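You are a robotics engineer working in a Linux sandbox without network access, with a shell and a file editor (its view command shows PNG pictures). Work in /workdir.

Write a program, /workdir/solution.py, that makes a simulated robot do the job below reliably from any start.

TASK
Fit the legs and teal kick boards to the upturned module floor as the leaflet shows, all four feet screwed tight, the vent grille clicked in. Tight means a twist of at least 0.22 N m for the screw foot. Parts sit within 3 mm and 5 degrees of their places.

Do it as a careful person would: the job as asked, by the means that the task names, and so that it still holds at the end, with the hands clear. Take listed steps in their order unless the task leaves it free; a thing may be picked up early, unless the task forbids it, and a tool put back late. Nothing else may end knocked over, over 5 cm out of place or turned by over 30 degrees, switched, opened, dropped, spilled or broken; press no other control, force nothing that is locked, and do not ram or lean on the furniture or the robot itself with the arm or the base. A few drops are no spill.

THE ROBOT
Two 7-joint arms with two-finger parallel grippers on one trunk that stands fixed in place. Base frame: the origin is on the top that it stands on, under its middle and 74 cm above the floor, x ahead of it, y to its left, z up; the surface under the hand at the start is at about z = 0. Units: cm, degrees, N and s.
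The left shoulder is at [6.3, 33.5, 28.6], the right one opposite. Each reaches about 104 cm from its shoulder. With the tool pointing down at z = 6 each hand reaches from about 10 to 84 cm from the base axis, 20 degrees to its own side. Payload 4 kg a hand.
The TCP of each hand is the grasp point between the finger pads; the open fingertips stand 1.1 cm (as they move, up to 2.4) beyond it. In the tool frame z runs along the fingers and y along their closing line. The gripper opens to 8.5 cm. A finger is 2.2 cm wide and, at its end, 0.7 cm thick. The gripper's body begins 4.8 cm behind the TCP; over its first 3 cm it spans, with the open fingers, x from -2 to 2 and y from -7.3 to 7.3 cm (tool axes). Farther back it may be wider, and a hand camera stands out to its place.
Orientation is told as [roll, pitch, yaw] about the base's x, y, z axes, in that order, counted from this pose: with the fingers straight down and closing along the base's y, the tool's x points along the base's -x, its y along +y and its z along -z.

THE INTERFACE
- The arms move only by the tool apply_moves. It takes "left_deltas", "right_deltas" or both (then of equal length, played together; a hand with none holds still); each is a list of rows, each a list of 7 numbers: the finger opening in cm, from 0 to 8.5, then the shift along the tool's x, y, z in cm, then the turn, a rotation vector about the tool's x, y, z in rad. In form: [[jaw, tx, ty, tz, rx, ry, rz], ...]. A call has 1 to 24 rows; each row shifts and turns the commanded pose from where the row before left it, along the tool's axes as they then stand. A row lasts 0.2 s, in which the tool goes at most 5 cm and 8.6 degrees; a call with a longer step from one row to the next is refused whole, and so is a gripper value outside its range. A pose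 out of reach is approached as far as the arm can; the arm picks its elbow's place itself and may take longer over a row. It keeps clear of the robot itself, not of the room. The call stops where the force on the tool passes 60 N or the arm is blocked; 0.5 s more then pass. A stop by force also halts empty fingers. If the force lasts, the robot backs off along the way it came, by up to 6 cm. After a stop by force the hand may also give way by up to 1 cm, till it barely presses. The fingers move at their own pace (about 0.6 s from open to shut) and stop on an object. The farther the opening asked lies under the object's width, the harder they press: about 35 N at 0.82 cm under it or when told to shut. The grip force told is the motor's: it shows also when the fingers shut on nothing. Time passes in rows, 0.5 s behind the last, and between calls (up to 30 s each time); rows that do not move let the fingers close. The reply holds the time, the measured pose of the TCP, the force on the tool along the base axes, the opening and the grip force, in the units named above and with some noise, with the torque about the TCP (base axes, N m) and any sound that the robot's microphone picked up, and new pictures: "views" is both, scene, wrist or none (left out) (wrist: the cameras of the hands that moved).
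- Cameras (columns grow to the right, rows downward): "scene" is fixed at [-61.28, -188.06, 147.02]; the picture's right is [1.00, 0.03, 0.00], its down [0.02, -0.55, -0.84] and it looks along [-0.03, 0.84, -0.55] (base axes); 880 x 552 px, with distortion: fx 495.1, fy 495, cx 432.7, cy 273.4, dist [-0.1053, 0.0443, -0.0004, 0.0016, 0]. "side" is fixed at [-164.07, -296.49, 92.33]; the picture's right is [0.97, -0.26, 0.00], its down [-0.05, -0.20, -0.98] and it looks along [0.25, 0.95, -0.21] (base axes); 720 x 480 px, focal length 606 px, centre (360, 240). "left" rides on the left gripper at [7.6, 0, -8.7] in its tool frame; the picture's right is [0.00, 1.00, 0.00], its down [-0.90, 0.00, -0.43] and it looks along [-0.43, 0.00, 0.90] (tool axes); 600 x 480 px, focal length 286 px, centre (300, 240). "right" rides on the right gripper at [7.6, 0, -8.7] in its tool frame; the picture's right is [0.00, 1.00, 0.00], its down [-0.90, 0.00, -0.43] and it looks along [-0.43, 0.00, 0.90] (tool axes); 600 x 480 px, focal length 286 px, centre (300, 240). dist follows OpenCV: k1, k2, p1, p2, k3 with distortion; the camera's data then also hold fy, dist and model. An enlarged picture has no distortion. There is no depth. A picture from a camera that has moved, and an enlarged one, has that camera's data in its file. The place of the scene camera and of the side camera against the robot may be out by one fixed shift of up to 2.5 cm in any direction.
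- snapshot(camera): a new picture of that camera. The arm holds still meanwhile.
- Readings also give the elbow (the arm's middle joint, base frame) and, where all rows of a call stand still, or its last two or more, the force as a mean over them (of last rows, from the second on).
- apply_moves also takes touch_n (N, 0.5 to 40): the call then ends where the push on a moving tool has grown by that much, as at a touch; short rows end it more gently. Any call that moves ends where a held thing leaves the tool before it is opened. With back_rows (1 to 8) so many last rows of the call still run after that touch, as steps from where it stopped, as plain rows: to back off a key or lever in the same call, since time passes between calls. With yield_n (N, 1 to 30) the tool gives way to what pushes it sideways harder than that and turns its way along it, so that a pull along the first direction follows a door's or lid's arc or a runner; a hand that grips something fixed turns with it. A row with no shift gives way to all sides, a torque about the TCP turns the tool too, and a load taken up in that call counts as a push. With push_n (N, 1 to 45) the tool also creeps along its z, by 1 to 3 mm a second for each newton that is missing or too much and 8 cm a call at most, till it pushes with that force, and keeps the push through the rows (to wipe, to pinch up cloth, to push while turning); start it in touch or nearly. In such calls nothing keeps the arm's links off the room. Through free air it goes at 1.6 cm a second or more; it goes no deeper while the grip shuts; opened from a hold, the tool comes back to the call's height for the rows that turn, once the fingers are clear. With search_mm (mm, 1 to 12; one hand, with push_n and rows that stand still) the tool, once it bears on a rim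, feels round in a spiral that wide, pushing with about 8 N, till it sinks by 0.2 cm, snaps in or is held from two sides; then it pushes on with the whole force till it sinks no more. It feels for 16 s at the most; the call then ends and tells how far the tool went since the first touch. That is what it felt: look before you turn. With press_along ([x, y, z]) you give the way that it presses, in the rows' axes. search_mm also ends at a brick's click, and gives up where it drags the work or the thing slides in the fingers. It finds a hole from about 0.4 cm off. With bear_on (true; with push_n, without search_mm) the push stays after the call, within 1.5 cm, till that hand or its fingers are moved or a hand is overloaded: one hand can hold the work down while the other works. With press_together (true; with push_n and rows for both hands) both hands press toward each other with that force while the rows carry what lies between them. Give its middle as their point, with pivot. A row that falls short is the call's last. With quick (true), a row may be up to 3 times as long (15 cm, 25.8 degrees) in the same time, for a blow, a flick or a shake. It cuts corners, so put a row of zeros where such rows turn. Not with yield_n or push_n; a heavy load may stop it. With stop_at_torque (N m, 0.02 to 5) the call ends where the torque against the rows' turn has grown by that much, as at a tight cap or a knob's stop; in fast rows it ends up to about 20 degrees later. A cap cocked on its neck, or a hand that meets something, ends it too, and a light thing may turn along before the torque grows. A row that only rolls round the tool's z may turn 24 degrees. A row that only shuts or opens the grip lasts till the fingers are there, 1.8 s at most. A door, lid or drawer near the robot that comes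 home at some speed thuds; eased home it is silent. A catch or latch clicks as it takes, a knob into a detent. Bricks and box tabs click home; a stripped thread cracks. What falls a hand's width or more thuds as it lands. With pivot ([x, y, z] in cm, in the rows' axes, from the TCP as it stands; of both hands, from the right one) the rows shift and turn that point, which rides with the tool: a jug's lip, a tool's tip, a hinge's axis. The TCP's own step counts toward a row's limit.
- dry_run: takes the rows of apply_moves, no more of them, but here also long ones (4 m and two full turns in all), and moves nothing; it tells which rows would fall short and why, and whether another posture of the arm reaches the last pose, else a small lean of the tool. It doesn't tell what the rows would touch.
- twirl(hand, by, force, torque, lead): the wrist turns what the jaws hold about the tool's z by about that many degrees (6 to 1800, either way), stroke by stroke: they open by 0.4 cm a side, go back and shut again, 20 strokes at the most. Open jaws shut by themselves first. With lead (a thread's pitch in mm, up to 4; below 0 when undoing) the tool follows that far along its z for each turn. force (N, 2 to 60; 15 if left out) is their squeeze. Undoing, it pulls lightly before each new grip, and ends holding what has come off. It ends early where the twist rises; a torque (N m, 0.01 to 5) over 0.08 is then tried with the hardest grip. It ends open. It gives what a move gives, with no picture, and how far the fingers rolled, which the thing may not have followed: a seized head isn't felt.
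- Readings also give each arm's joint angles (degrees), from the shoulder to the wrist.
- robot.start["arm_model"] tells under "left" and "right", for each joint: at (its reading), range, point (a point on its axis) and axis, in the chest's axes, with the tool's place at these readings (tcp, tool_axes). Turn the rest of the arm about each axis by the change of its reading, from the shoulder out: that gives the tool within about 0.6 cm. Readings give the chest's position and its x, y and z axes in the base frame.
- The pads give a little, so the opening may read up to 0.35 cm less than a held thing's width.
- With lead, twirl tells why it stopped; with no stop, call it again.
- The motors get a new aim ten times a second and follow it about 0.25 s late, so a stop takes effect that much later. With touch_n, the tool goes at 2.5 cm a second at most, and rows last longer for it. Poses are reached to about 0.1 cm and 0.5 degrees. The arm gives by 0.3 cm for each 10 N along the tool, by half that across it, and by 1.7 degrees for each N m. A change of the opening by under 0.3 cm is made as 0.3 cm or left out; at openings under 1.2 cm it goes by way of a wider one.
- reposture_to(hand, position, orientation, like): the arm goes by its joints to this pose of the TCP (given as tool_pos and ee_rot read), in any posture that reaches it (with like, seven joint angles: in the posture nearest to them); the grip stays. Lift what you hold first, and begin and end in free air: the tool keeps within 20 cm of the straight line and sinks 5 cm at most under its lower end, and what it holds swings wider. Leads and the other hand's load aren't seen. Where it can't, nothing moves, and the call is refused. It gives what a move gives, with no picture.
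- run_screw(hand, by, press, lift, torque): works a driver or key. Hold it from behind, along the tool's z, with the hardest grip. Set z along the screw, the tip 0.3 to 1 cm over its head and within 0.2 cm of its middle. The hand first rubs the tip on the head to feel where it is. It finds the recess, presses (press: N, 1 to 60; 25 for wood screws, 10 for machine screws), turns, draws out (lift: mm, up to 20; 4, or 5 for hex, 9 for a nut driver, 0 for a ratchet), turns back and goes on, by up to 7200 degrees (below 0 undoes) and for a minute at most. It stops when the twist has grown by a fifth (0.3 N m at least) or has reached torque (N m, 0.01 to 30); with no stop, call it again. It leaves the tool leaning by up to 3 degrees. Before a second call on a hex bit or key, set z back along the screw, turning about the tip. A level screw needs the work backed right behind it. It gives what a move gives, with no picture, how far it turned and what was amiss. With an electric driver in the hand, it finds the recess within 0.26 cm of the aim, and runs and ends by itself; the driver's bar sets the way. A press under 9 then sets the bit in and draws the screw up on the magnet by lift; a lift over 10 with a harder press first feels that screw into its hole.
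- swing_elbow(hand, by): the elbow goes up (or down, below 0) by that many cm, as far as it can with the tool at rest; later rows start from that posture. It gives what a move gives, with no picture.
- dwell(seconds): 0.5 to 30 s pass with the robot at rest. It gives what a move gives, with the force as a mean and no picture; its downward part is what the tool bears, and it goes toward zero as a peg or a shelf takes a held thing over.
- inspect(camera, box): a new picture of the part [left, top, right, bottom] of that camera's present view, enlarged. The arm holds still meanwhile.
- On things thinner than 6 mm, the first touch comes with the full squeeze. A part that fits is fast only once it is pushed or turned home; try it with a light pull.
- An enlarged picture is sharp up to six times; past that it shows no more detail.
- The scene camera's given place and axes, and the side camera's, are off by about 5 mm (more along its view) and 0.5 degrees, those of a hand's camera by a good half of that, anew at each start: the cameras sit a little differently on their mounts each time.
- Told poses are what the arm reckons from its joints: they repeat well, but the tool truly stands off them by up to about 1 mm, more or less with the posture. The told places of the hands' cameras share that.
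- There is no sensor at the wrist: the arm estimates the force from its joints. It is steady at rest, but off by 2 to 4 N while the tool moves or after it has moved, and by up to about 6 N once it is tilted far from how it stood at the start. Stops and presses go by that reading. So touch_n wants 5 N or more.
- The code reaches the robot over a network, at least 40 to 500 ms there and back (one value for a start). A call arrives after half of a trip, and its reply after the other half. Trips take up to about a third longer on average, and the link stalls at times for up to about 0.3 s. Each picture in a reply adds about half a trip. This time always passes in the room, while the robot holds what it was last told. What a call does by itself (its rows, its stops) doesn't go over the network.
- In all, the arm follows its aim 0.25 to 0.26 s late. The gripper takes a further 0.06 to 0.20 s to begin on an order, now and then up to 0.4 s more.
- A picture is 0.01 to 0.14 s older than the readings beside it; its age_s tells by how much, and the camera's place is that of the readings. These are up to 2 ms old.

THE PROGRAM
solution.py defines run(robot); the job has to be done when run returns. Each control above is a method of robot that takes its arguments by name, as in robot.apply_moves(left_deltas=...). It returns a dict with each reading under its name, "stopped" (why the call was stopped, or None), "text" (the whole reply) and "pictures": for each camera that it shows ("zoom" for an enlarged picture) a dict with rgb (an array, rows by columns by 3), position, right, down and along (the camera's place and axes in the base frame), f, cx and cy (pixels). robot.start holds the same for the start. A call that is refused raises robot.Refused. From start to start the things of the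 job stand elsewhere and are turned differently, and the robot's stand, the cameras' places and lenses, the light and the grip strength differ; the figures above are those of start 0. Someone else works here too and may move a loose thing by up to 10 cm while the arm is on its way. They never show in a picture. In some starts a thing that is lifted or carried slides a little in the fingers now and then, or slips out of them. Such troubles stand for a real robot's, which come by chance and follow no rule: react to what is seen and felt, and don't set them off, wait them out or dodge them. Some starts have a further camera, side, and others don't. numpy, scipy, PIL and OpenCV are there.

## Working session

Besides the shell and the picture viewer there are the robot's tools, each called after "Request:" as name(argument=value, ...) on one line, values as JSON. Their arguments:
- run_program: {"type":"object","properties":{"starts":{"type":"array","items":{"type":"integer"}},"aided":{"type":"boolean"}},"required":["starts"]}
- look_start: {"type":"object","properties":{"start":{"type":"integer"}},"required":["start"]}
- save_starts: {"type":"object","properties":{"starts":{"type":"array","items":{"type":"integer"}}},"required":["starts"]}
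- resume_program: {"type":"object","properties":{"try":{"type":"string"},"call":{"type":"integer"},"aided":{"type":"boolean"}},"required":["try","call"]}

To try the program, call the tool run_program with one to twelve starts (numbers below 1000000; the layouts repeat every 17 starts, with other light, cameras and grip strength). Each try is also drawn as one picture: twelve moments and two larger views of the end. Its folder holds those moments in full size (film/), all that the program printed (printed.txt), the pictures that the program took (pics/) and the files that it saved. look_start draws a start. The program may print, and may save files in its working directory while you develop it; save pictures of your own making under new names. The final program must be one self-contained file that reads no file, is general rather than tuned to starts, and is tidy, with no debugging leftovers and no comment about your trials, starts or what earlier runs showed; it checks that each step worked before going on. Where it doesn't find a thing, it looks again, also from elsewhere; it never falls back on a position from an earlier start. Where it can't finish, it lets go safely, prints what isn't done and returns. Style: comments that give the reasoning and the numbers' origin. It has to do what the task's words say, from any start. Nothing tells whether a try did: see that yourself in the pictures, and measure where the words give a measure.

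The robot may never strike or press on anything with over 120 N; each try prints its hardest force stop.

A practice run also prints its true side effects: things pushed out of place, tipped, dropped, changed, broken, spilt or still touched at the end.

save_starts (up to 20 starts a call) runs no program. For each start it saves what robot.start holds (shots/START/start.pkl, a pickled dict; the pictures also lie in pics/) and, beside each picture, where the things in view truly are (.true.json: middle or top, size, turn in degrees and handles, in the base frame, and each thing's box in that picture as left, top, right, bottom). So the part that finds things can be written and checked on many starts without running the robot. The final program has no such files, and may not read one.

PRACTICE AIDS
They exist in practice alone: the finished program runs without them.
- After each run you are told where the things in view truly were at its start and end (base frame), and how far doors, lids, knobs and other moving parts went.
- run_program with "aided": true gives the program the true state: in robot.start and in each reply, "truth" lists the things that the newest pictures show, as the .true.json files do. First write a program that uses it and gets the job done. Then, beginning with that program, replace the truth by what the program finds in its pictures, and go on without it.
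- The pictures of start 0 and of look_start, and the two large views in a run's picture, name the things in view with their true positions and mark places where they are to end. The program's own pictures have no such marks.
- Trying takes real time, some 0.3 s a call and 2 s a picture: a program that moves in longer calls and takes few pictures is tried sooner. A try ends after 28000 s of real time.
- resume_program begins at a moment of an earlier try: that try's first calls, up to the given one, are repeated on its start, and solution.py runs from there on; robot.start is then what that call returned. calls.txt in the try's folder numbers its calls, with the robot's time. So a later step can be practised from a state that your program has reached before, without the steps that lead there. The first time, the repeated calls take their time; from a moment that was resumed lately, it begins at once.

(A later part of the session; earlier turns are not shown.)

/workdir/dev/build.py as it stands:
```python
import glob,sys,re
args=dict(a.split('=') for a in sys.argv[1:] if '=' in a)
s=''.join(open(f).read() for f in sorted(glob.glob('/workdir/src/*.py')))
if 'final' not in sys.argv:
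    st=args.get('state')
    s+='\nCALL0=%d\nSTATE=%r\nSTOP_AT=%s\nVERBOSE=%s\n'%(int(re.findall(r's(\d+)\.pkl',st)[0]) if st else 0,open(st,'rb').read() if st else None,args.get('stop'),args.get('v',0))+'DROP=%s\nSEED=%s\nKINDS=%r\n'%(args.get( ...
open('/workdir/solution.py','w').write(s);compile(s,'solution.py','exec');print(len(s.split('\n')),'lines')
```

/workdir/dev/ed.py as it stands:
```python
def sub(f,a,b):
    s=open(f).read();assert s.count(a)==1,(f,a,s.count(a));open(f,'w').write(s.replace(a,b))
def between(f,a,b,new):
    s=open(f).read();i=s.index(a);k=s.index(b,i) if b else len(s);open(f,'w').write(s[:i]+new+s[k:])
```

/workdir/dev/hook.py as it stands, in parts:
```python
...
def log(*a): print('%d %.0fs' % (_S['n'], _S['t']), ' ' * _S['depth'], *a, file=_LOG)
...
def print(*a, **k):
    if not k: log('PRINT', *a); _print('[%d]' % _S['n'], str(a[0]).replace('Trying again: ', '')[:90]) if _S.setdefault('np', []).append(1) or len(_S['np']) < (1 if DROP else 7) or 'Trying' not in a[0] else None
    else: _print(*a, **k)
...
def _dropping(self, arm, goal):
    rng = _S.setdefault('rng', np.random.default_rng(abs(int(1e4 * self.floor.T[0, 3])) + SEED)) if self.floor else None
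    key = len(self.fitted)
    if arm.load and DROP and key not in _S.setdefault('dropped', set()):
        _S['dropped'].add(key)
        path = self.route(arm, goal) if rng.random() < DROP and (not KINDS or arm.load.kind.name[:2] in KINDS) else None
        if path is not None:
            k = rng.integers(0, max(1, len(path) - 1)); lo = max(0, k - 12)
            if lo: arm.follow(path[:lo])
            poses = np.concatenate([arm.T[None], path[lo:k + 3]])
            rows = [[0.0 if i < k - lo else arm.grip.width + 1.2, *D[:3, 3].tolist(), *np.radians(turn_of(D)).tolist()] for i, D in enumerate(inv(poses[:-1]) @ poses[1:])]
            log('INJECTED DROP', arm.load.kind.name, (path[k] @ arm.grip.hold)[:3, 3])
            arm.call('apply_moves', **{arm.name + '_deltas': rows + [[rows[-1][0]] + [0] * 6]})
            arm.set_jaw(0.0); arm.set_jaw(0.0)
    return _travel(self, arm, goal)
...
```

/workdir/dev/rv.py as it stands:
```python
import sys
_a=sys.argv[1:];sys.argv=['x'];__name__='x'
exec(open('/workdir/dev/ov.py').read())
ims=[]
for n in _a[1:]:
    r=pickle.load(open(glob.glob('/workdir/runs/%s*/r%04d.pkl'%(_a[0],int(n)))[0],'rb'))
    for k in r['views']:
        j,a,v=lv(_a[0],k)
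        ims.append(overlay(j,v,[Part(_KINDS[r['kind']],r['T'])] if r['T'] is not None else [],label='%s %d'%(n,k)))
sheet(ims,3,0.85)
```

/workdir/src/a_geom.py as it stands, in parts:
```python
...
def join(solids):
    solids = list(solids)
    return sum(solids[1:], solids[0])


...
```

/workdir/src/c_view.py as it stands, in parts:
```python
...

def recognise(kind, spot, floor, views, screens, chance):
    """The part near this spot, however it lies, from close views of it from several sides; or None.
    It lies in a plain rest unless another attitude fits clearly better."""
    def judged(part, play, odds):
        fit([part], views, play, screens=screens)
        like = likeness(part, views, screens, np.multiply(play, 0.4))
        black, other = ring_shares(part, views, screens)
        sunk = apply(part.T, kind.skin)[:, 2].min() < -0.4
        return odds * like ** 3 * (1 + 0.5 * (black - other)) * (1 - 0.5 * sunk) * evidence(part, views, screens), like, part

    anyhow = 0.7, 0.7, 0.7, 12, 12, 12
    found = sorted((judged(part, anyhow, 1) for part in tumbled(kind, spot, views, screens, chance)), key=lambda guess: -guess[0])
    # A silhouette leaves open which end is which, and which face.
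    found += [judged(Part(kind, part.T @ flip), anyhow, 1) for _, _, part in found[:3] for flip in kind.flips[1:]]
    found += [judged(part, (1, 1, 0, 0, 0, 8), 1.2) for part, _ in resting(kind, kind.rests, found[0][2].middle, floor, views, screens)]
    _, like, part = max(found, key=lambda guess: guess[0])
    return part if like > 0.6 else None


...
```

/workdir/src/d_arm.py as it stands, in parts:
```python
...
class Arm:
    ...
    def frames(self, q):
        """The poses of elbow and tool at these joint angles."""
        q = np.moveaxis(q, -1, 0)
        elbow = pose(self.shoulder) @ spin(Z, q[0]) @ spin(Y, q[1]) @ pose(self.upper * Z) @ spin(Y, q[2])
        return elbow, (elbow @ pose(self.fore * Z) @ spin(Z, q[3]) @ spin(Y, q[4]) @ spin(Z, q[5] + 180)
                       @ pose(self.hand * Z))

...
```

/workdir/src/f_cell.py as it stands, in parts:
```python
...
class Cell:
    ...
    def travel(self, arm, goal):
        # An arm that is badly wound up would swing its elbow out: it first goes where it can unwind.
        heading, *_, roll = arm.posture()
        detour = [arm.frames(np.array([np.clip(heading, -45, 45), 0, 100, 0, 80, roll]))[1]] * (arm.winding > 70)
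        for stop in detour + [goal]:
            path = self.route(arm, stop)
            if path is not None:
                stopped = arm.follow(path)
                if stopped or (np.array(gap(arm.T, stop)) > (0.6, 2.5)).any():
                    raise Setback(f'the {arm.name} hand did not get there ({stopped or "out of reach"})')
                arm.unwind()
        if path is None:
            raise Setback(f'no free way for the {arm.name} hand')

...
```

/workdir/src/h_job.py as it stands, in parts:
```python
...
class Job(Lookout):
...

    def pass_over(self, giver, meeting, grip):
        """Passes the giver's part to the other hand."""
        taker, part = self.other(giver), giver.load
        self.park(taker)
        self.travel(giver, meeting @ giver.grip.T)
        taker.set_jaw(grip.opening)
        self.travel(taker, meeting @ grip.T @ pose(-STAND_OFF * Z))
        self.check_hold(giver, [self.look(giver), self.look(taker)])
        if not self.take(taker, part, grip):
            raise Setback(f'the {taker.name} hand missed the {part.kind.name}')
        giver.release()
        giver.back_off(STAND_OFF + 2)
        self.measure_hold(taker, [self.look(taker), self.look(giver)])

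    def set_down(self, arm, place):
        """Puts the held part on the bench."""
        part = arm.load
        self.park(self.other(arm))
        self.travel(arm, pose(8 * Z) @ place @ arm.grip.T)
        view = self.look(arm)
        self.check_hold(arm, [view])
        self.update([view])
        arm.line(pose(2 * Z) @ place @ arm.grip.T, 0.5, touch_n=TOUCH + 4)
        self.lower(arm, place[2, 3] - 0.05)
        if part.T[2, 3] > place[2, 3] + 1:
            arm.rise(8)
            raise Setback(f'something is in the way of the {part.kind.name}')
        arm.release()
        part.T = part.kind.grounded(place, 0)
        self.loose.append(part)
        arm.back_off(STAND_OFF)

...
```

Request:
run_program(starts=[200,201,202,203,204,205])

```text
start 200: the program ran to its end; ended at 2 s after 2 calls; force stops 0; side effects: none; picture: runs/026_start200/film.png
truly, at the start (base frame, cm): plinth leg middle [23.1, 4.7, 2.8], turned -65.0 degrees; plinth leg middle [39.4, 0.8, 2.8], turned -42.0 degrees; plinth leg middle [54.3, -5.1, 2.8], turned -106.0 degrees; short kick board middle [34.5, 48.0, 3.4], turned 0.0 degrees; short kick board middle [34.5, 57.0, 3.4], turned 0.0 degrees; long kick board middle [35.5, 65.8, 3.4], turned 0.0 degrees; screw foot middle [24.9, -4.0, 1.1], turned -3.0 degrees; screw foot middle [8.6, 10.4, 1.1], turned 73.0 degrees; screw foot middle [45.0, -8.9, 1.1], turned 116.0 degrees; vent grille middle [46.7, -19.2, 0.9], turned -116.0 degrees; plinth leaflet middle [61.9, 21.8, 13.3], turned -88.0 degrees; module floor middle [32.5, 25.0, 4.3], turned -90.0 degrees
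truly, at the end (base frame, cm): plinth leg middle [23.1, 4.7, 2.8], turned -65.0 degrees; plinth leg middle [39.4, 0.8, 2.8], turned -42.0 degrees; plinth leg middle [54.3, -5.1, 2.8], turned -106.0 degrees; short kick board middle [34.5, 48.0, 3.4], turned 0.0 degrees; short kick board middle [34.5, 57.0, 3.4], turned 0.0 degrees; long kick board middle [35.5, 65.8, 3.4], turned 0.0 degrees; screw foot middle [24.9, -4.0, 1.1], turned -3.0 degrees; screw foot middle [8.6, 10.4, 1.1], turned 73.0 degrees; screw foot middle [45.0, -8.9, 1.1], turned 116.0 degrees; vent grille middle [46.7, -19.2, 0.9], turned -116.0 degrees; plinth leaflet middle [61.9, 21.8, 13.3], turned -88.0 degrees; module floor middle [32.5, 25.0, 4.3], turned -90.0 degrees
[2] ~~~~~~~~~~~~~~~~~~~~~~~~~~~~~~~~^~~~~~~~~~~~~~~~~~~~
TypeError: can't multiply sequence by non-int of type 'numpy.bool'

start 201: the program ran to its end; ended at 2 s after 2 calls; force stops 0; side effects: none; picture: runs/026_start201/film.png
truly, at the start (base frame, cm): plinth leg middle [36.8, -27.5, 2.8], turned -82.0 degrees; plinth leg middle [39.9, -36.1, 2.8], turned 152.0 degrees; plinth leg middle [15.9, -27.2, 2.8], turned -13.0 degrees; plinth leg middle [8.0, -13.1, 2.8], turned -99.0 degrees; short kick board middle [34.5, 18.0, 3.4], turned 0.0 degrees; short kick board middle [34.5, 27.0, 3.4], turned 0.0 degrees; long kick board middle [35.5, 35.8, 3.4], turned 0.0 degrees; screw foot middle [28.7, -40.0, 1.1], turned -117.0 degrees; screw foot middle [44.6, -23.7, 1.1], turned 133.0 degrees; screw foot middle [18.7, -41.2, 1.1], turned -79.0 degrees; screw foot middle [28.3, -29.8, 1.1], turned -105.0 degrees; vent grille middle [33.7, -52.7, 0.9], turned -156.0 degrees; plinth leaflet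 middle [62.4, -9.0, 13.3], turned -90.0 degrees; module floor middle [32.5, -5.0, 4.3], turned -90.0 degrees
truly, at the end (base frame, cm): plinth leg middle [36.8, -27.5, 2.8], turned -82.0 degrees; plinth leg middle [39.9, -36.1, 2.8], turned 152.0 degrees; plinth leg middle [15.9, -27.2, 2.8], turned -13.0 degrees; plinth leg middle [8.0, -13.1, 2.8], turned -99.0 degrees; short kick board middle [34.5, 18.0, 3.4], turned 0.0 degrees; short kick board middle [34.5, 27.0, 3.4], turned 0.0 degrees; long kick board middle [35.5, 35.8, 3.4], turned 0.0 degrees; screw foot middle [28.7, -40.0, 1.1], turned -117.0 degrees; screw foot middle [44.6, -23.7, 1.1], turned 133.0 degrees; screw foot middle [18.7, -41.2, 1.1], turned -79.0 degrees; screw foot middle [28.3, -29.8, 1.1], turned -105.0 degrees; vent grille middle [33.7, -52.7, 0.9], turned -156.0 degrees; plinth leaflet middle [62.4, -9.0, 13.3], turned -90.0 degrees; module floor middle [32.5, -5.0, 4.3], turned -90.0 degrees
[2] ~~~~~~~~~~~~~~~~~~~~~~~~~~~~~~~~^~~~~~~~~~~~~~~~~~~~
TypeError: can't multiply sequence by non-int of type 'numpy.bool'

start 202: the program ran to its end; ended at 2 s after 2 calls; force stops 0; side effects: none; picture: runs/026_start202/film.png
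truly, at the start (base frame, cm): plinth leg middle [36.5, -45.3, 2.8], turned 41.0 degrees; plinth leg middle [31.9, -54.2, 2.8], turned -54.0 degrees; plinth leg middle [35.9, -70.7, 2.8], turned -68.0 degrees; plinth leg middle [43.7, -54.6, 2.8], turned -90.0 degrees; short kick board middle [21.2, -0.4, 2.9], turned -112.0 degrees; short kick board middle [43.8, 0.9, 2.9], turned -96.0 degrees; long kick board middle [43.2, 15.3, 2.9], turned 177.0 degrees; screw foot middle [36.2, -61.7, 1.1], turned -108.0 degrees; screw foot middle [21.6, -53.1, 1.1], turned 177.0 degrees; screw foot middle [47.7, -37.6, 1.1], turned -31.0 degrees; screw foot middle [23.6, -62.0, 1.1], turned 157.0 degrees; vent grille middle [6.8, -54.9, 0.9], turned 84.0 degrees; plinth leaflet middle [62.4, -29.0, 13.3], turned -90.0 degrees; module floor middle [32.5, -25.0, 4.3], turned -90.0 degrees
truly, at the end (base frame, cm): plinth leg middle [36.5, -45.3, 2.8], turned 41.0 degrees; plinth leg middle [31.9, -54.2, 2.8], turned -54.0 degrees; plinth leg middle [35.9, -70.7, 2.8], turned -68.0 degrees; plinth leg middle [43.7, -54.6, 2.8], turned -90.0 degrees; short kick board middle [21.2, -0.4, 2.9], turned -112.0 degrees; short kick board middle [43.8, 0.9, 2.9], turned -96.0 degrees; long kick board middle [43.2, 15.3, 2.9], turned 177.0 degrees; screw foot middle [36.2, -61.7, 1.1], turned -108.0 degrees; screw foot middle [21.6, -53.1, 1.1], turned 177.0 degrees; screw foot middle [47.7, -37.6, 1.1], turned -31.0 degrees; screw foot middle [23.6, -62.0, 1.1], turned 157.0 degrees; vent grille middle [6.8, -54.9, 0.9], turned 84.0 degrees; plinth leaflet middle [62.4, -29.0, 13.3], turned -90.0 degrees; module floor middle [32.5, -25.0, 4.3], turned -90.0 degrees
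[2] ~~~~~~~~~~~~~~~~~~~~~~~~~~~~~~~~^~~~~~~~~~~~~~~~~~~~
TypeError: can't multiply sequence by non-int of type 'numpy.bool'

start 203: the program ran to its end; ended at 2 s after 2 calls; force stops 0; side effects: none; picture: runs/026_start203/film.png
truly, at the start (base frame, cm): plinth leg middle [11.3, -13.2, 2.8], turned -52.0 degrees; plinth leg middle [25.0, -24.5, 2.8], turned 114.0 degrees; plinth leg middle [48.9, -42.4, 2.8], turned 169.0 degrees; plinth leg middle [20.1, -32.0, 2.8], turned 103.0 degrees; short kick board middle [34.5, 18.0, 3.4], turned 0.0 degrees; short kick board middle [34.5, 27.0, 3.4], turned 0.0 degrees; long kick board middle [31.8, 47.1, 2.9], turned -24.0 degrees; screw foot middle [47.4, 2.3, 1.1], turned 146.0 degrees; screw foot middle [32.7, -39.3, 1.1], turned -18.0 degrees; screw foot middle [47.4, -10.8, 1.1], turned -134.0 degrees; screw foot middle [23.1, -43.8, 1.1], turned 8.0 degrees; vent grille middle [40.8, -37.1, 0.9], turned 71.0 degrees; plinth leaflet middle [62.4, -9.0, 13.3], turned -90.0 degrees; module floor middle [32.5, -5.0, 4.3], turned -90.0 degrees
truly, at the end (base frame, cm): plinth leg middle [11.3, -13.2, 2.8], turned -52.0 degrees; plinth leg middle [25.0, -24.5, 2.8], turned 114.0 degrees; plinth leg middle [48.9, -42.4, 2.8], turned 169.0 degrees; plinth leg middle [20.1, -32.0, 2.8], turned 103.0 degrees; short kick board middle [34.5, 18.0, 3.4], turned 0.0 degrees; short kick board middle [34.5, 27.0, 3.4], turned 0.0 degrees; long kick board middle [31.8, 47.1, 2.9], turned -24.0 degrees; screw foot middle [47.4, 2.3, 1.1], turned 146.0 degrees; screw foot middle [32.7, -39.3, 1.1], turned -18.0 degrees; screw foot middle [47.4, -10.8, 1.1], turned -134.0 degrees; screw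 foot middle [23.1, -43.8, 1.1], turned 8.0 degrees; vent grille middle [40.8, -37.1, 0.9], turned 71.0 degrees; plinth leaflet middle [62.4, -9.0, 13.3], turned -90.0 degrees; module floor middle [32.5, -5.0, 4.3], turned -90.0 degrees
[2] ~~~~~~~~~~~~~~~~~~~~~~~~~~~~~~~~^~~~~~~~~~~~~~~~~~~~
TypeError: can't multiply sequence by non-int of type 'numpy.bool'

start 204: the program ran to its end; ended at 2 s after 2 calls; force stops 0; side effects: none; picture: runs/026_start204/film.png
truly, at the start (base frame, cm): plinth leg middle [14.7, -36.0, 2.8], turned 165.0 degrees; plinth leg middle [14.7, -45.3, 2.8], turned -38.0 degrees; plinth leg middle [57.4, -43.3, 2.8], turned -99.0 degrees; plinth leg middle [32.2, -26.2, 2.8], turned -107.0 degrees; short kick board middle [34.5, 18.0, 3.4], turned 0.0 degrees; short kick board middle [34.5, 27.0, 3.4], turned 0.0 degrees; long kick board middle [35.5, 35.8, 3.4], turned 0.0 degrees; screw foot middle [35.3, -37.6, 1.1], turned 139.0 degrees; screw foot middle [23.7, -40.9, 1.1], turned -39.0 degrees; screw foot middle [47.3, -10.5, 1.1], turned -102.0 degrees; vent grille middle [44.4, -33.1, 0.9], turned 115.0 degrees; module floor middle [32.5, -5.0, 4.3], turned -90.0 degrees; plinth leaflet middle [61.9, -8.2, 13.3], turned -90.0 degrees
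truly, at the end (base frame, cm): plinth leg middle [14.7, -36.0, 2.8], turned 165.0 degrees; plinth leg middle [14.7, -45.3, 2.8], turned -38.0 degrees; plinth leg middle [57.4, -43.3, 2.8], turned -99.0 degrees; plinth leg middle [32.2, -26.2, 2.8], turned -107.0 degrees; short kick board middle [34.5, 18.0, 3.4], turned 0.0 degrees; short kick board middle [34.5, 27.0, 3.4], turned 0.0 degrees; long kick board middle [35.5, 35.8, 3.4], turned 0.0 degrees; screw foot middle [35.3, -37.6, 1.1], turned 139.0 degrees; screw foot middle [23.7, -40.9, 1.1], turned -39.0 degrees; screw foot middle [47.3, -10.5, 1.1], turned -102.0 degrees; vent grille middle [44.4, -33.1, 0.9], turned 115.0 degrees; module floor middle [32.5, -5.0, 4.3], turned -90.0 degrees; plinth leaflet middle [61.9, -8.2, 13.3], turned -90.0 degrees
[2] ~~~~~~~~~~~~~~~~~~~~~~~~~~~~~~~~^~~~~~~~~~~~~~~~~~~~
TypeError: can't multiply sequence by non-int of type 'numpy.bool'

start 205: the program ran to its end; ended at 2 s after 2 calls; force stops 0; side effects: none; picture: runs/026_start205/film.png
truly, at the start (base frame, cm): plinth leg middle [29.5, -18.8, 2.8], turned -166.0 degrees; plinth leg middle [32.0, -27.2, 2.8], turned 24.0 degrees; plinth leg middle [25.5, -6.4, 2.8], turned 67.0 degrees; plinth leg middle [40.7, -3.8, 2.8], turned 172.0 degrees; short kick board middle [34.5, 38.0, 3.4], turned 0.0 degrees; short kick board middle [34.5, 47.0, 3.4], turned 0.0 degrees; long kick board middle [35.9, 63.8, 2.9], turned -167.0 degrees; screw foot middle [23.6, -34.9, 1.1], turned -135.0 degrees; screw foot middle [47.2, -21.2, 1.1], turned 2.0 degrees; screw foot middle [10.6, -19.5, 1.1], turned 35.0 degrees; vent grille middle [40.4, -18.1, 2.0], turned -82.0 degrees; module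 floor middle [32.5, 15.0, 4.3], turned -90.0 degrees; plinth leaflet middle [62.4, 9.3, 13.3], turned -90.0 degrees
truly, at the end (base frame, cm): plinth leg middle [29.5, -18.8, 2.8], turned -166.0 degrees; plinth leg middle [32.0, -27.2, 2.8], turned 24.0 degrees; plinth leg middle [25.5, -6.4, 2.8], turned 67.0 degrees; plinth leg middle [40.7, -3.8, 2.8], turned 172.0 degrees; short kick board middle [34.5, 38.0, 3.4], turned 0.0 degrees; short kick board middle [34.5, 47.0, 3.4], turned 0.0 degrees; long kick board middle [35.9, 63.8, 2.9], turned -167.0 degrees; screw foot middle [23.6, -34.9, 1.1], turned -135.0 degrees; screw foot middle [47.2, -21.2, 1.1], turned 2.0 degrees; screw foot middle [10.6, -19.5, 1.1], turned 35.0 degrees; vent grille middle [40.4, -18.1, 2.0], turned -82.0 degrees; plinth leaflet middle [62.4, 9.3, 13.3], turned -90.0 degrees; module floor middle [32.5, 15.0, 4.3], turned -90.0 degrees
[2] ~~~~~~~~~~~~~~~~~~~~~~~~~~~~~~~~^~~~~~~~~~~~~~~~~~~~
TypeError: can't multiply sequence by non-int of type 'numpy.bool'
```

```bash
cd /workdir && cat > dev/e.py <<'E'
exec(open('dev/ed.py').read())
f='src/f_cell.py'
sub(f,"""        detour = [arm.frames(np.array([np.clip(heading, -45, 45), 0, 100, 0, 80, roll]))[1]] * (arm.winding > 70)
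        for stop in detour + [goal]:
""","""        _, detour = arm.frames(np.array([np.clip(heading, -45, 45), 0, 100, 0, 80, roll]))
        for stop in (detour, goal) if arm.winding > 70 else (goal,):
""")
E
python dev/e.py; python dev/build.py drop=0.6 seed=1 stop=1
```

```text
1835 lines
```

Request:
run_program(starts=[202])

```text
start 202: the program ran to its end; ended at 143 s after 77 calls; force stops 0; side effects: none; picture: runs/027_start202/film.png
truly, at the start (base frame, cm): plinth leg middle [36.5, -45.3, 2.8], turned 41.0 degrees; plinth leg middle [31.9, -54.2, 2.8], turned -54.0 degrees; plinth leg middle [35.9, -70.7, 2.8], turned -68.0 degrees; plinth leg middle [43.7, -54.6, 2.8], turned -90.0 degrees; short kick board middle [21.2, -0.4, 2.9], turned -112.0 degrees; short kick board middle [43.8, 0.9, 2.9], turned -96.0 degrees; long kick board middle [43.2, 15.3, 2.9], turned 177.0 degrees; screw foot middle [36.2, -61.7, 1.1], turned -108.0 degrees; screw foot middle [21.6, -53.1, 1.1], turned 177.0 degrees; screw foot middle [47.7, -37.6, 1.1], turned -31.0 degrees; screw foot middle [23.6, -62.0, 1.1], turned 157.0 degrees; vent grille middle [6.8, -54.9, 0.9], turned 84.0 degrees; plinth leaflet middle [62.4, -29.0, 13.3], turned -90.0 degrees; module floor middle [32.5, -25.0, 4.3], turned -90.0 degrees
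truly, at the end (base frame, cm): plinth leg middle [38.2, -15.5, 4.6], turned 155.0 degrees; plinth leg middle [31.9, -54.2, 2.8], turned -54.0 degrees; plinth leg middle [35.9, -70.7, 2.8], turned -68.0 degrees; plinth leg middle [43.7, -54.6, 2.8], turned -90.0 degrees; short kick board middle [21.2, -0.4, 2.9], turned -112.0 degrees; short kick board middle [43.8, 0.9, 2.9], turned -96.0 degrees; long kick board middle [43.2, 15.3, 2.9], turned 177.0 degrees; screw foot middle [36.2, -61.7, 1.1], turned -108.0 degrees; screw foot middle [21.6, -53.1, 1.1], turned 177.0 degrees; screw foot middle [47.7, -37.6, 1.1], turned -31.0 degrees; screw foot middle [23.6, -62.0, 1.1], turned 157.0 degrees; vent grille middle [6.8, -54.9, 0.9], turned 84.0 degrees; module floor middle [32.5, -25.0, 4.3], turned -90.0 degrees; plinth leaflet middle [62.4, -29.0, 13.3], turned -90.0 degrees
```

```bash
cd /workdir && python dev/build.py drop=0.6 seed=1
```

```text
1835 lines
```

Request:
run_program(starts=[200,201,202,203,204,205])

```text
start 200: the program ran to its end; ended at 2221 s after 648 calls; force stops 0; side effects: none; picture: runs/028_start200/film.png
truly, at the start (base frame, cm): plinth leg middle [23.1, 4.7, 2.8], turned -65.0 degrees; plinth leg middle [39.4, 0.8, 2.8], turned -42.0 degrees; plinth leg middle [54.3, -5.1, 2.8], turned -106.0 degrees; short kick board middle [34.5, 48.0, 3.4], turned 0.0 degrees; short kick board middle [34.5, 57.0, 3.4], turned 0.0 degrees; long kick board middle [35.5, 65.8, 3.4], turned 0.0 degrees; screw foot middle [24.9, -4.0, 1.1], turned -3.0 degrees; screw foot middle [8.6, 10.4, 1.1], turned 73.0 degrees; screw foot middle [45.0, -8.9, 1.1], turned 116.0 degrees; vent grille middle [46.7, -19.2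, 0.9], turned -116.0 degrees; plinth leaflet middle [61.9, 21.8, 13.3], turned -88.0 degrees; module floor middle [32.5, 25.0, 4.3], turned -90.0 degrees
truly, at the end (base frame, cm): plinth leg middle [38.3, 15.5, 4.6], turned -48.0 degrees; plinth leg middle [38.3, 34.4, 4.6], turned 3.0 degrees; plinth leg middle [26.8, 15.5, 4.6], turned 42.0 degrees; plinth leg middle [26.6, 34.5, 4.6], turned 82.0 degrees; short kick board middle [34.8, 51.5, 2.9], turned 0.0 degrees; short kick board middle [34.5, 57.6, 2.7], turned 0.0 degrees; long kick board middle [35.5, 65.8, 3.4], turned 0.0 degrees; screw foot middle [13.9, 18.5, 1.1], turned -68.0 degrees; screw foot middle [24.9, -4.0, 1.1], turned -3.0 degrees; screw foot middle [8.6, 10.4, 1.1], turned 73.0 degrees; screw foot middle [45.0, -8.9, 1.1], turned 116.0 degrees; vent grille middle [46.7, -19.2, 0.9], turned -116.0 degrees
[648] Not done: a short board could not be fitted; still to be fitted: 2 x short board, 1 x long

start 201: the program ran to its end; ended at 476 s after 201 calls; force stops 0; side effects: none; picture: runs/028_start201/film.png
truly, at the start (base frame, cm): plinth leg middle [36.8, -27.5, 2.8], turned -82.0 degrees; plinth leg middle [39.9, -36.1, 2.8], turned 152.0 degrees; plinth leg middle [15.9, -27.2, 2.8], turned -13.0 degrees; plinth leg middle [8.0, -13.1, 2.8], turned -99.0 degrees; short kick board middle [34.5, 18.0, 3.4], turned 0.0 degrees; short kick board middle [34.5, 27.0, 3.4], turned 0.0 degrees; long kick board middle [35.5, 35.8, 3.4], turned 0.0 degrees; screw foot middle [28.7, -40.0, 1.1], turned -117.0 degrees; screw foot middle [44.6, -23.7, 1.1], turned 133.0 degrees; screw foot middle [18.7, -41.2, 1.1], turned -79.0 degrees; screw foot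 middle [28.3, -29.8, 1.1], turned -105.0 degrees; vent grille middle [33.7, -52.7, 0.9], turned -156.0 degrees; plinth leaflet middle [62.4, -9.0, 13.3], turned -90.0 degrees; module floor middle [32.5, -5.0, 4.3], turned -90.0 degrees
truly, at the end (base frame, cm): plinth leg middle [26.7, 4.5, 4.6], turned -51.0 degrees; plinth leg middle [38.4, -14.5, 4.6], turned 169.0 degrees; plinth leg middle [26.8, -14.5, 4.6], turned 3.0 degrees; plinth leg middle [3.2, -8.8, 1.6], turned 109.0 degrees; short kick board middle [34.5, 18.0, 3.4], turned 0.0 degrees; short kick board middle [34.5, 27.0, 3.4], turned 0.0 degrees; long kick board middle [35.5, 35.8, 3.4], turned 0.0 degrees; screw foot middle [28.7, -40.0, 1.1], turned -117.0 degrees; screw foot middle [44.6, -23.7, 1.1], turned 133.0 degrees; screw foot middle [18.7, -41.2, 1.1], turned -79.0 degrees; screw foot middle [28.3, -29.8, 1.1], turned -105.0 degrees; vent grille middle [33.7, -52.7, 0.9], turned -156.0 degrees
[201] Not done: a leg could not be fitted; still to be fitted: 1 x leg, 2 x short board, 1 x lon

start 202: the program ran to its end; ended at 2710 s after 834 calls; force stops 0; side effects: plinth vent on the floor; picture: runs/028_start202/film.png
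truly, at the start (base frame, cm): plinth leg middle [36.5, -45.3, 2.8], turned 41.0 degrees; plinth leg middle [31.9, -54.2, 2.8], turned -54.0 degrees; plinth leg middle [35.9, -70.7, 2.8], turned -68.0 degrees; plinth leg middle [43.7, -54.6, 2.8], turned -90.0 degrees; short kick board middle [21.2, -0.4, 2.9], turned -112.0 degrees; short kick board middle [43.8, 0.9, 2.9], turned -96.0 degrees; long kick board middle [43.2, 15.3, 2.9], turned 177.0 degrees; screw foot middle [36.2, -61.7, 1.1], turned -108.0 degrees; screw foot middle [21.6, -53.1, 1.1], turned 177.0 degrees; screw foot middle [47.7, -37.6, 1.1], turned -31.0 degrees; screw foot middle [23.6, -62.0, 1.1], turned 157.0 degrees; vent grille middle [6.8, -54.9, 0.9], turned 84.0 degrees; plinth leaflet middle [62.4, -29.0, 13.3], turned -90.0 degrees; module floor middle [32.5, -25.0, 4.3], turned -90.0 degrees
truly, at the end (base frame, cm): plinth leg middle [38.2, -15.4, 4.6], turned 160.0 degrees; plinth leg middle [38.2, -34.5, 4.6], turned -23.0 degrees; plinth leg middle [26.6, -34.4, 4.6], turned 24.0 degrees; plinth leg middle [26.6, -15.4, 4.6], turned -52.0 degrees; short kick board middle [32.4, -14.0, 4.7], turned 180.0 degrees; short kick board middle [32.3, -35.9, 4.7], turned 0.0 degrees; long kick board middle [25.4, -24.9, 4.7], turned -90.0 degrees; screw foot middle [38.2, -34.5, 8.4], turned 176.0 degrees; screw foot middle [26.6, -34.5, 8.4], turned 126.0 degrees; screw foot middle [38.3, -15.5, 8.4], turned 133.0 degrees; screw foot middle [26.7, -15.5, 8.4], turned 67.0 degrees; vent grille middle [22.1, 54.8, -73.1], turned -154.0 degrees
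[834] Not done: a grille is nowhere to be found; still to be fitted: 1 x grille

start 203: the program ran to its end; ended at 2850 s after 825 calls; force stops 0; side effects: none; picture: runs/028_start203/film.png
truly, at the start (base frame, cm): plinth leg middle [11.3, -13.2, 2.8], turned -52.0 degrees; plinth leg middle [25.0, -24.5, 2.8], turned 114.0 degrees; plinth leg middle [48.9, -42.4, 2.8], turned 169.0 degrees; plinth leg middle [20.1, -32.0, 2.8], turned 103.0 degrees; short kick board middle [34.5, 18.0, 3.4], turned 0.0 degrees; short kick board middle [34.5, 27.0, 3.4], turned 0.0 degrees; long kick board middle [31.8, 47.1, 2.9], turned -24.0 degrees; screw foot middle [47.4, 2.3, 1.1], turned 146.0 degrees; screw foot middle [32.7, -39.3, 1.1], turned -18.0 degrees; screw foot middle [47.4, -10.8, 1.1], turned -134.0 degrees; screw foot middle [23.1, -43.8, 1.1], turned 8.0 degrees; vent grille middle [40.8, -37.1, 0.9], turned 71.0 degrees; plinth leaflet middle [62.4, -9.0, 13.3], turned -90.0 degrees; module floor middle [32.5, -5.0, 4.3], turned -90.0 degrees
truly, at the end (base frame, cm): plinth leg middle [26.6, 4.4, 4.6], turned -113.0 degrees; plinth leg middle [38.2, 4.4, 4.6], turned 108.0 degrees; plinth leg middle [38.3, -14.5, 4.6], turned -119.0 degrees; plinth leg middle [26.7, -14.6, 4.6], turned 148.0 degrees; short kick board middle [32.6, -16.0, 4.7], turned 0.0 degrees; short kick board middle [32.4, 5.8, 4.7], turned -180.0 degrees; long kick board middle [25.4, -5.0, 4.7], turned -90.0 degrees; screw foot middle [38.2, 4.5, 8.4], turned -162.0 degrees; screw foot middle [35.4, -14.7, 3.8], turned -102.0 degrees; screw foot middle [26.7, -14.5, 8.4], turned 156.0 degrees; screw foot middle [26.6, 4.5, 8.4], turned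 -89.0 degrees; vent grille middle [44.9, -12.5, 1.8], turned 100.0 degrees
[825] Not done: a foot is not tight; a grille could not be fitted; still to be fitted: 1 x grill

start 204: the program ran to its end; ended at 1275 s after 562 calls; force stops 0; side effects: none; picture: runs/028_start204/film.png
truly, at the start (base frame, cm): plinth leg middle [14.7, -36.0, 2.8], turned 165.0 degrees; plinth leg middle [14.7, -45.3, 2.8], turned -38.0 degrees; plinth leg middle [57.4, -43.3, 2.8], turned -99.0 degrees; plinth leg middle [32.2, -26.2, 2.8], turned -107.0 degrees; short kick board middle [34.5, 18.0, 3.4], turned 0.0 degrees; short kick board middle [34.5, 27.0, 3.4], turned 0.0 degrees; long kick board middle [35.5, 35.8, 3.4], turned 0.0 degrees; screw foot middle [35.3, -37.6, 1.1], turned 139.0 degrees; screw foot middle [23.7, -40.9, 1.1], turned -39.0 degrees; screw foot middle [47.3, -10.5, 1.1], turned -102.0 degrees; vent grille middle [44.4, -33.1, 0.9], turned 115.0 degrees; module floor middle [32.5, -5.0, 4.3], turned -90.0 degrees; plinth leaflet middle [61.9, -8.2, 13.3], turned -90.0 degrees
truly, at the end (base frame, cm): plinth leg middle [26.8, -14.5, 4.6], turned 120.0 degrees; plinth leg middle [26.7, 4.4, 4.6], turned 169.0 degrees; plinth leg middle [38.3, 4.4, 4.6], turned 71.0 degrees; plinth leg middle [38.3, -14.5, 4.6], turned -92.0 degrees; short kick board middle [41.9, -54.1, 2.9], turned 150.0 degrees; short kick board middle [41.4, 11.3, 4.7], turned -4.0 degrees; long kick board middle [35.5, 35.8, 3.4], turned 0.0 degrees; screw foot middle [9.7, -23.7, 1.1], turned -124.0 degrees; screw foot middle [35.3, -37.6, 1.1], turned 139.0 degrees; screw foot middle [23.6, -40.9, 1.1], turned -39.0 degrees; screw foot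 middle [47.3, -10.5, 1.1], turned -102.0 degrees; vent grille middle [44.4, -33.1, 0.9], turned 115.0 degrees
[562] Not done: a short board could not be fitted; still to be fitted: 2 x short board, 1 x long

start 205: the program ran to its end; ended at 2395 s after 700 calls; force stops 0; side effects: none; picture: runs/028_start205/film.png
truly, at the start (base frame, cm): plinth leg middle [29.5, -18.8, 2.8], turned -166.0 degrees; plinth leg middle [32.0, -27.2, 2.8], turned 24.0 degrees; plinth leg middle [25.5, -6.4, 2.8], turned 67.0 degrees; plinth leg middle [40.7, -3.8, 2.8], turned 172.0 degrees; short kick board middle [34.5, 38.0, 3.4], turned 0.0 degrees; short kick board middle [34.5, 47.0, 3.4], turned 0.0 degrees; long kick board middle [35.9, 63.8, 2.9], turned -167.0 degrees; screw foot middle [23.6, -34.9, 1.1], turned -135.0 degrees; screw foot middle [47.2, -21.2, 1.1], turned 2.0 degrees; screw foot middle [10.6, -19.5, 1.1], turned 35.0 degrees; vent grille middle [40.4, -18.1, 2.0], turned -82.0 degrees; module floor middle [32.5, 15.0, 4.3], turned -90.0 degrees; plinth leaflet middle [62.4, 9.3, 13.3], turned -90.0 degrees
truly, at the end (base frame, cm): short kick board middle [32.5, 25.8, 4.7], turned -180.0 degrees; short kick board middle [32.5, 4.0, 4.7], turned 0.0 degrees; long kick board middle [25.5, 15.1, 4.7], turned -90.0 degrees; screw foot middle [26.7, 5.5, 8.4], turned 97.0 degrees; screw foot middle [38.3, 24.5, 8.4], turned -171.0 degrees; screw foot middle [38.3, 5.5, 8.4], turned 18.0 degrees; vent grille middle [23.3, 15.1, 5.7], turned -90.0 degrees
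[700] Done: legs, kick boards, feet and grille are fitted.
```

```bash
cd /workdir; cat > dev/sum.sh <<'E'
#!/bin/bash
# one line per part: sum.sh run...
python - "$@" <<'P'
import sys,re,glob
for run in sys.argv[1:]:
  for f in sorted(glob.glob('/workdir/runs/%s*/log.txt'%run)):
    print('==',f.split('/')[-2]);cur=[]
    def flush():
        out=[]
        for c in cur:
            if out and out[-1][0]==c: out[-1][1]+=1
            else: out.append([c,1])
        s=' '.join(c+('*%d'%n if n>1 else '') for c,n in out)
        if len(cur)>3: print(s[:330])
    for l in open(f):
        w=l.split()
        if len(w)<3: continue
        if w[2]=='===': flush();cur=['%s %s:'%(w[0],w[4])]
        elif w[2]=='INJECTED': cur.append('DROP')
        elif w[2]=='recognise': cur.append('R?' if ' None ' in l else 'R@'+w[0])
        elif w[2]=='choose' and w[3]!='None' and l.split('s ',1)[1].index('choose')<4: cur.append('pick')
        elif w[2] in('pass_over','set_down','insert'): cur.append(w[2][:3])
        elif w[2]=='PRINT' and 'Done' not in l: cur.append('['+re.sub(r'Trying again: |the |leg |short board |long board |foot |grille |\.','',' '.join(w[3:]))[:22]+']')
    flush()
P
E
chmod +x dev/sum.sh; dev/sum.sh 028
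```

```text
== 028_start200
33 leg: pick ins DROP [slipped out of fingers] R@52 pick ins
124 leg: pick ins DROP [slipped out of fingers] R@145 pick*2 set pick ins
190 short: pick ins DROP [slipped out of fingers] R@209 R@218 [no hand can get at sho] R? R@232 R@241 [no hand can get at sho] R@248 R@255 [no hand can get at sho] R? R@269 R@278 [no hand can get at sho] R@286 R@293 [no hand can get at sho] R? R@307 R@316 [no hand can get at sho] R@323 R@330 [no hand can get at sho] R? R@345 R@3
== 028_start201
35 leg: pick ins DROP [slipped out of fingers] R@55 pick ins
77 leg: pick ins DROP [slipped out of fingers] R@96 pick ins
119 leg: pick ins DROP [slipped out of fingers] R@133 pick ins
154 leg: [no hand can get at leg] R@156 [no hand can get at leg] R@158 [no hand can get at leg] R@160 [no hand can get at leg] R@162 [no hand can get at leg] R@164 [no hand can get at leg] R@166 [no hand can get at leg] R@168 [no hand can get at leg] R@170 [no hand can get at leg] R@172 [no hand can get at leg] R@174 [no hand ca
== 028_start202
33 leg: pick ins DROP [slipped out of fingers] R@54 pick ins
126 leg: pick ins DROP [slipped out of fingers] R@146 pick ins
169 short: pick ins DROP [slipped out of fingers] R@193 pick ins
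270 foot: pick ins DROP [slipped out of fingers] R@291 pick ins
351 foot: pick ins DROP [slipped out of fingers] R@370 pick ins
401 foot: pick*2 set pick ins
453 grille: pick pas DROP [slipped out of fingers] R?*3 R@554 [no hand can get at gri] R@562 [no hand can get at gri] R?*8 R@711 [no hand can get at gri] R?*7 [Not done: a is nowhere]
== 028_start203
40 leg: pick ins DROP [slipped out of fingers] R@60 pick ins
82 leg: pick ins DROP [slipped out of fingers] R@101 pick ins
127 leg: pick ins DROP [slipped out of fingers] R@145 pick*2 set pick ins
185 leg: pick pas DROP [slipped out of fingers] R@206 pick pas ins
244 short: pick ins DROP [slipped out of fingers] R@264 pick [is not where it was] R@276 pick ins
299 short: pick pas ins
339 long: pick ins DROP [slipped out of fingers] R@358 pick pas ins
395 foot: pick ins DROP [slipped out of fingers] R@416 pick ins
452 foot: pick ins DROP [slipped out of fingers] R@472 pick ins
509 foot: pick ins DROP [slipped out of fingers] R@530 pick pas ins
580 foot: pick*2 set DROP [slipped out of fingers] R@600 pick*2 set pick ins
650 grille: pick pas DROP [slipped out of fingers] R@676 [no hand can get at gri] R@683 [no hand can get at gri] R@690 [no hand can get at gri] R@697 [no hand can get at gri] R@704 [no hand can get at gri] R@712 [no hand can get at gri] R@719 [no hand can get at gri] R@726 [no hand can get at gri] R@733 [no hand can get at gri] 
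== 028_start204
34 leg: pick ins DROP [slipped out of fingers] R@54 pick ins
77 leg: pick ins DROP [slipped out of fingers] R@96 pick ins
124 leg: pick ins DROP [slipped out of fingers] R@141 pick ins
164 leg: pick pas DROP [slipped out of fingers] R@180 pick pas ins
219 short: pick ins DROP [slipped out of fingers] R@240 [no hand can get at sho] R@247 R@254 [no hand can get at sho] R@261 R@268 [no hand can get at sho] R@275 R@282 pick ins [did not go in] ins [did not go in] ins [did not go in] pick set R@350 pick ins [did not go in] ins [did not go in] ins [did not go in] pick set R@425 pic
== 028_start205
37 leg: pick ins DROP [slipped out of fingers] R@59 pick ins
79 leg: pick ins DROP [slipped out of fingers] R@98 pick ins
119 leg: pick [is not where it was] R@130 pick ins DROP [slipped out of fingers] R@151 pick pas ins
185 leg: pick*2 set DROP [slipped out of fingers] R@205 pick*2 set pick ins
246 short: pick ins DROP [slipped out of fingers] R@266 pick ins
318 long: pick ins DROP [slipped out of fingers] R@339 pick pas ins
376 foot: pick ins DROP [slipped out of fingers] R@394 pick ins
426 foot: pick pas DROP [slipped out of fingers] R@450 pick pas ins
499 foot: pick*2 set DROP [slipped out of fingers] R@518 pick*2 set pick ins
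568 foot: pick*2 set DROP [slipped out of fingers] R@587 pick pas ins
637 grille: pick ins DROP [slipped out of fingers] R@658 pick pas ins
```

```bash
cd /workdir && python dev/rv.py 028_start200 209 218 && cp pics/m.png pics/m1.png && python dev/rv.py 028_start204 240 282 350 && cp pics/m.png pics/m2.png; grep -h "recognise\|INJ" runs/028_start200/log.txt | sed -n 5,10p | cut -c1-150; grep -h "recognise\|INJ" runs/028_start204/log.txt | sed -n 9,20p | cut -c1-150
```

```text
198 393s   INJECTED DROP short board [36.18 42.11 11.39]
209 416s  recognise short board [34.  54.4  3. ] 3 (array([34.81, 52.1 ,  5.34]), array([-0.  , -0.98, -0.18])) cpu 15.4
218 450s  recognise short board [31.3 57.6  3. ] 3 (array([34.52, 55.28,  3.47]), array([ 0.  , -0.28,  0.96])) cpu 12.8
225 480s  recognise short board [34.5 55.3  3.5] 3 None cpu 16.8
232 511s  recognise short board [34.8 52.1  5.3] 3 (array([34.81, 52.16,  5.35]), array([ 0.  , -0.98, -0.2 ])) cpu 15.3
241 546s  recognise short board [35.1 57.1  3. ] 3 (array([34.52, 55.24,  3.51]), array([-0.  , -0.29,  0.96])) cpu 12.2
228 445s   INJECTED DROP short board [40.13 11.7  12.49]
240 470s  recognise short board [41.7 10.   3. ] 3 (array([40.82, 10.55,  1.78]), array([-0.02,  0.93,  0.37])) cpu 16.0
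247 504s  recognise short board [40.8 10.6  1.8] 3 (array([40.84, 10.55,  1.76]), array([-0.02,  0.92,  0.38])) cpu 15.3
254 536s  recognise short board [34.5 15.5  3.4] 3 (array([34.5 , 15.82,  3.47]), array([-0.  , -0.11,  0.99])) cpu 15.2
261 568s  recognise short board [34.5 15.8  3.5] 3 (array([34.5 , 15.82,  3.48]), array([ 0.  , -0.11,  0.99])) cpu 11.7
268 594s  recognise short board [40.8 10.6  1.8] 3 (array([40.83, 10.56,  1.75]), array([-0.02,  0.93,  0.38])) cpu 11.0
275 621s  recognise short board [40.8 10.6  1.8] 3 (array([40.82, 10.54,  1.76]), array([-0.02,  0.93,  0.37])) cpu 13.0
282 650s  recognise short board [34.5 15.8  3.5] 3 (array([34.51, 15.82,  3.48]), array([-0.  , -0.11,  0.99])) cpu 16.4
350 799s  recognise short board [ 43.  -52.    2.9] 3 (array([ 43.06, -51.89,   2.9 ]), array([-0.,  0.,  1.])) cpu 17.4
425 959s  recognise short board [ 43.  -52.    2.9] 3 (array([ 43.07, -51.89,   2.9 ]), array([-0.,  0.,  1.])) cpu 14.6
493 1109s  recognise short board [ 43.  -52.    2.9] 3 (array([ 43.07, -52.02,   2.9 ]), array([0., 0., 1.])) cpu 16.1
```

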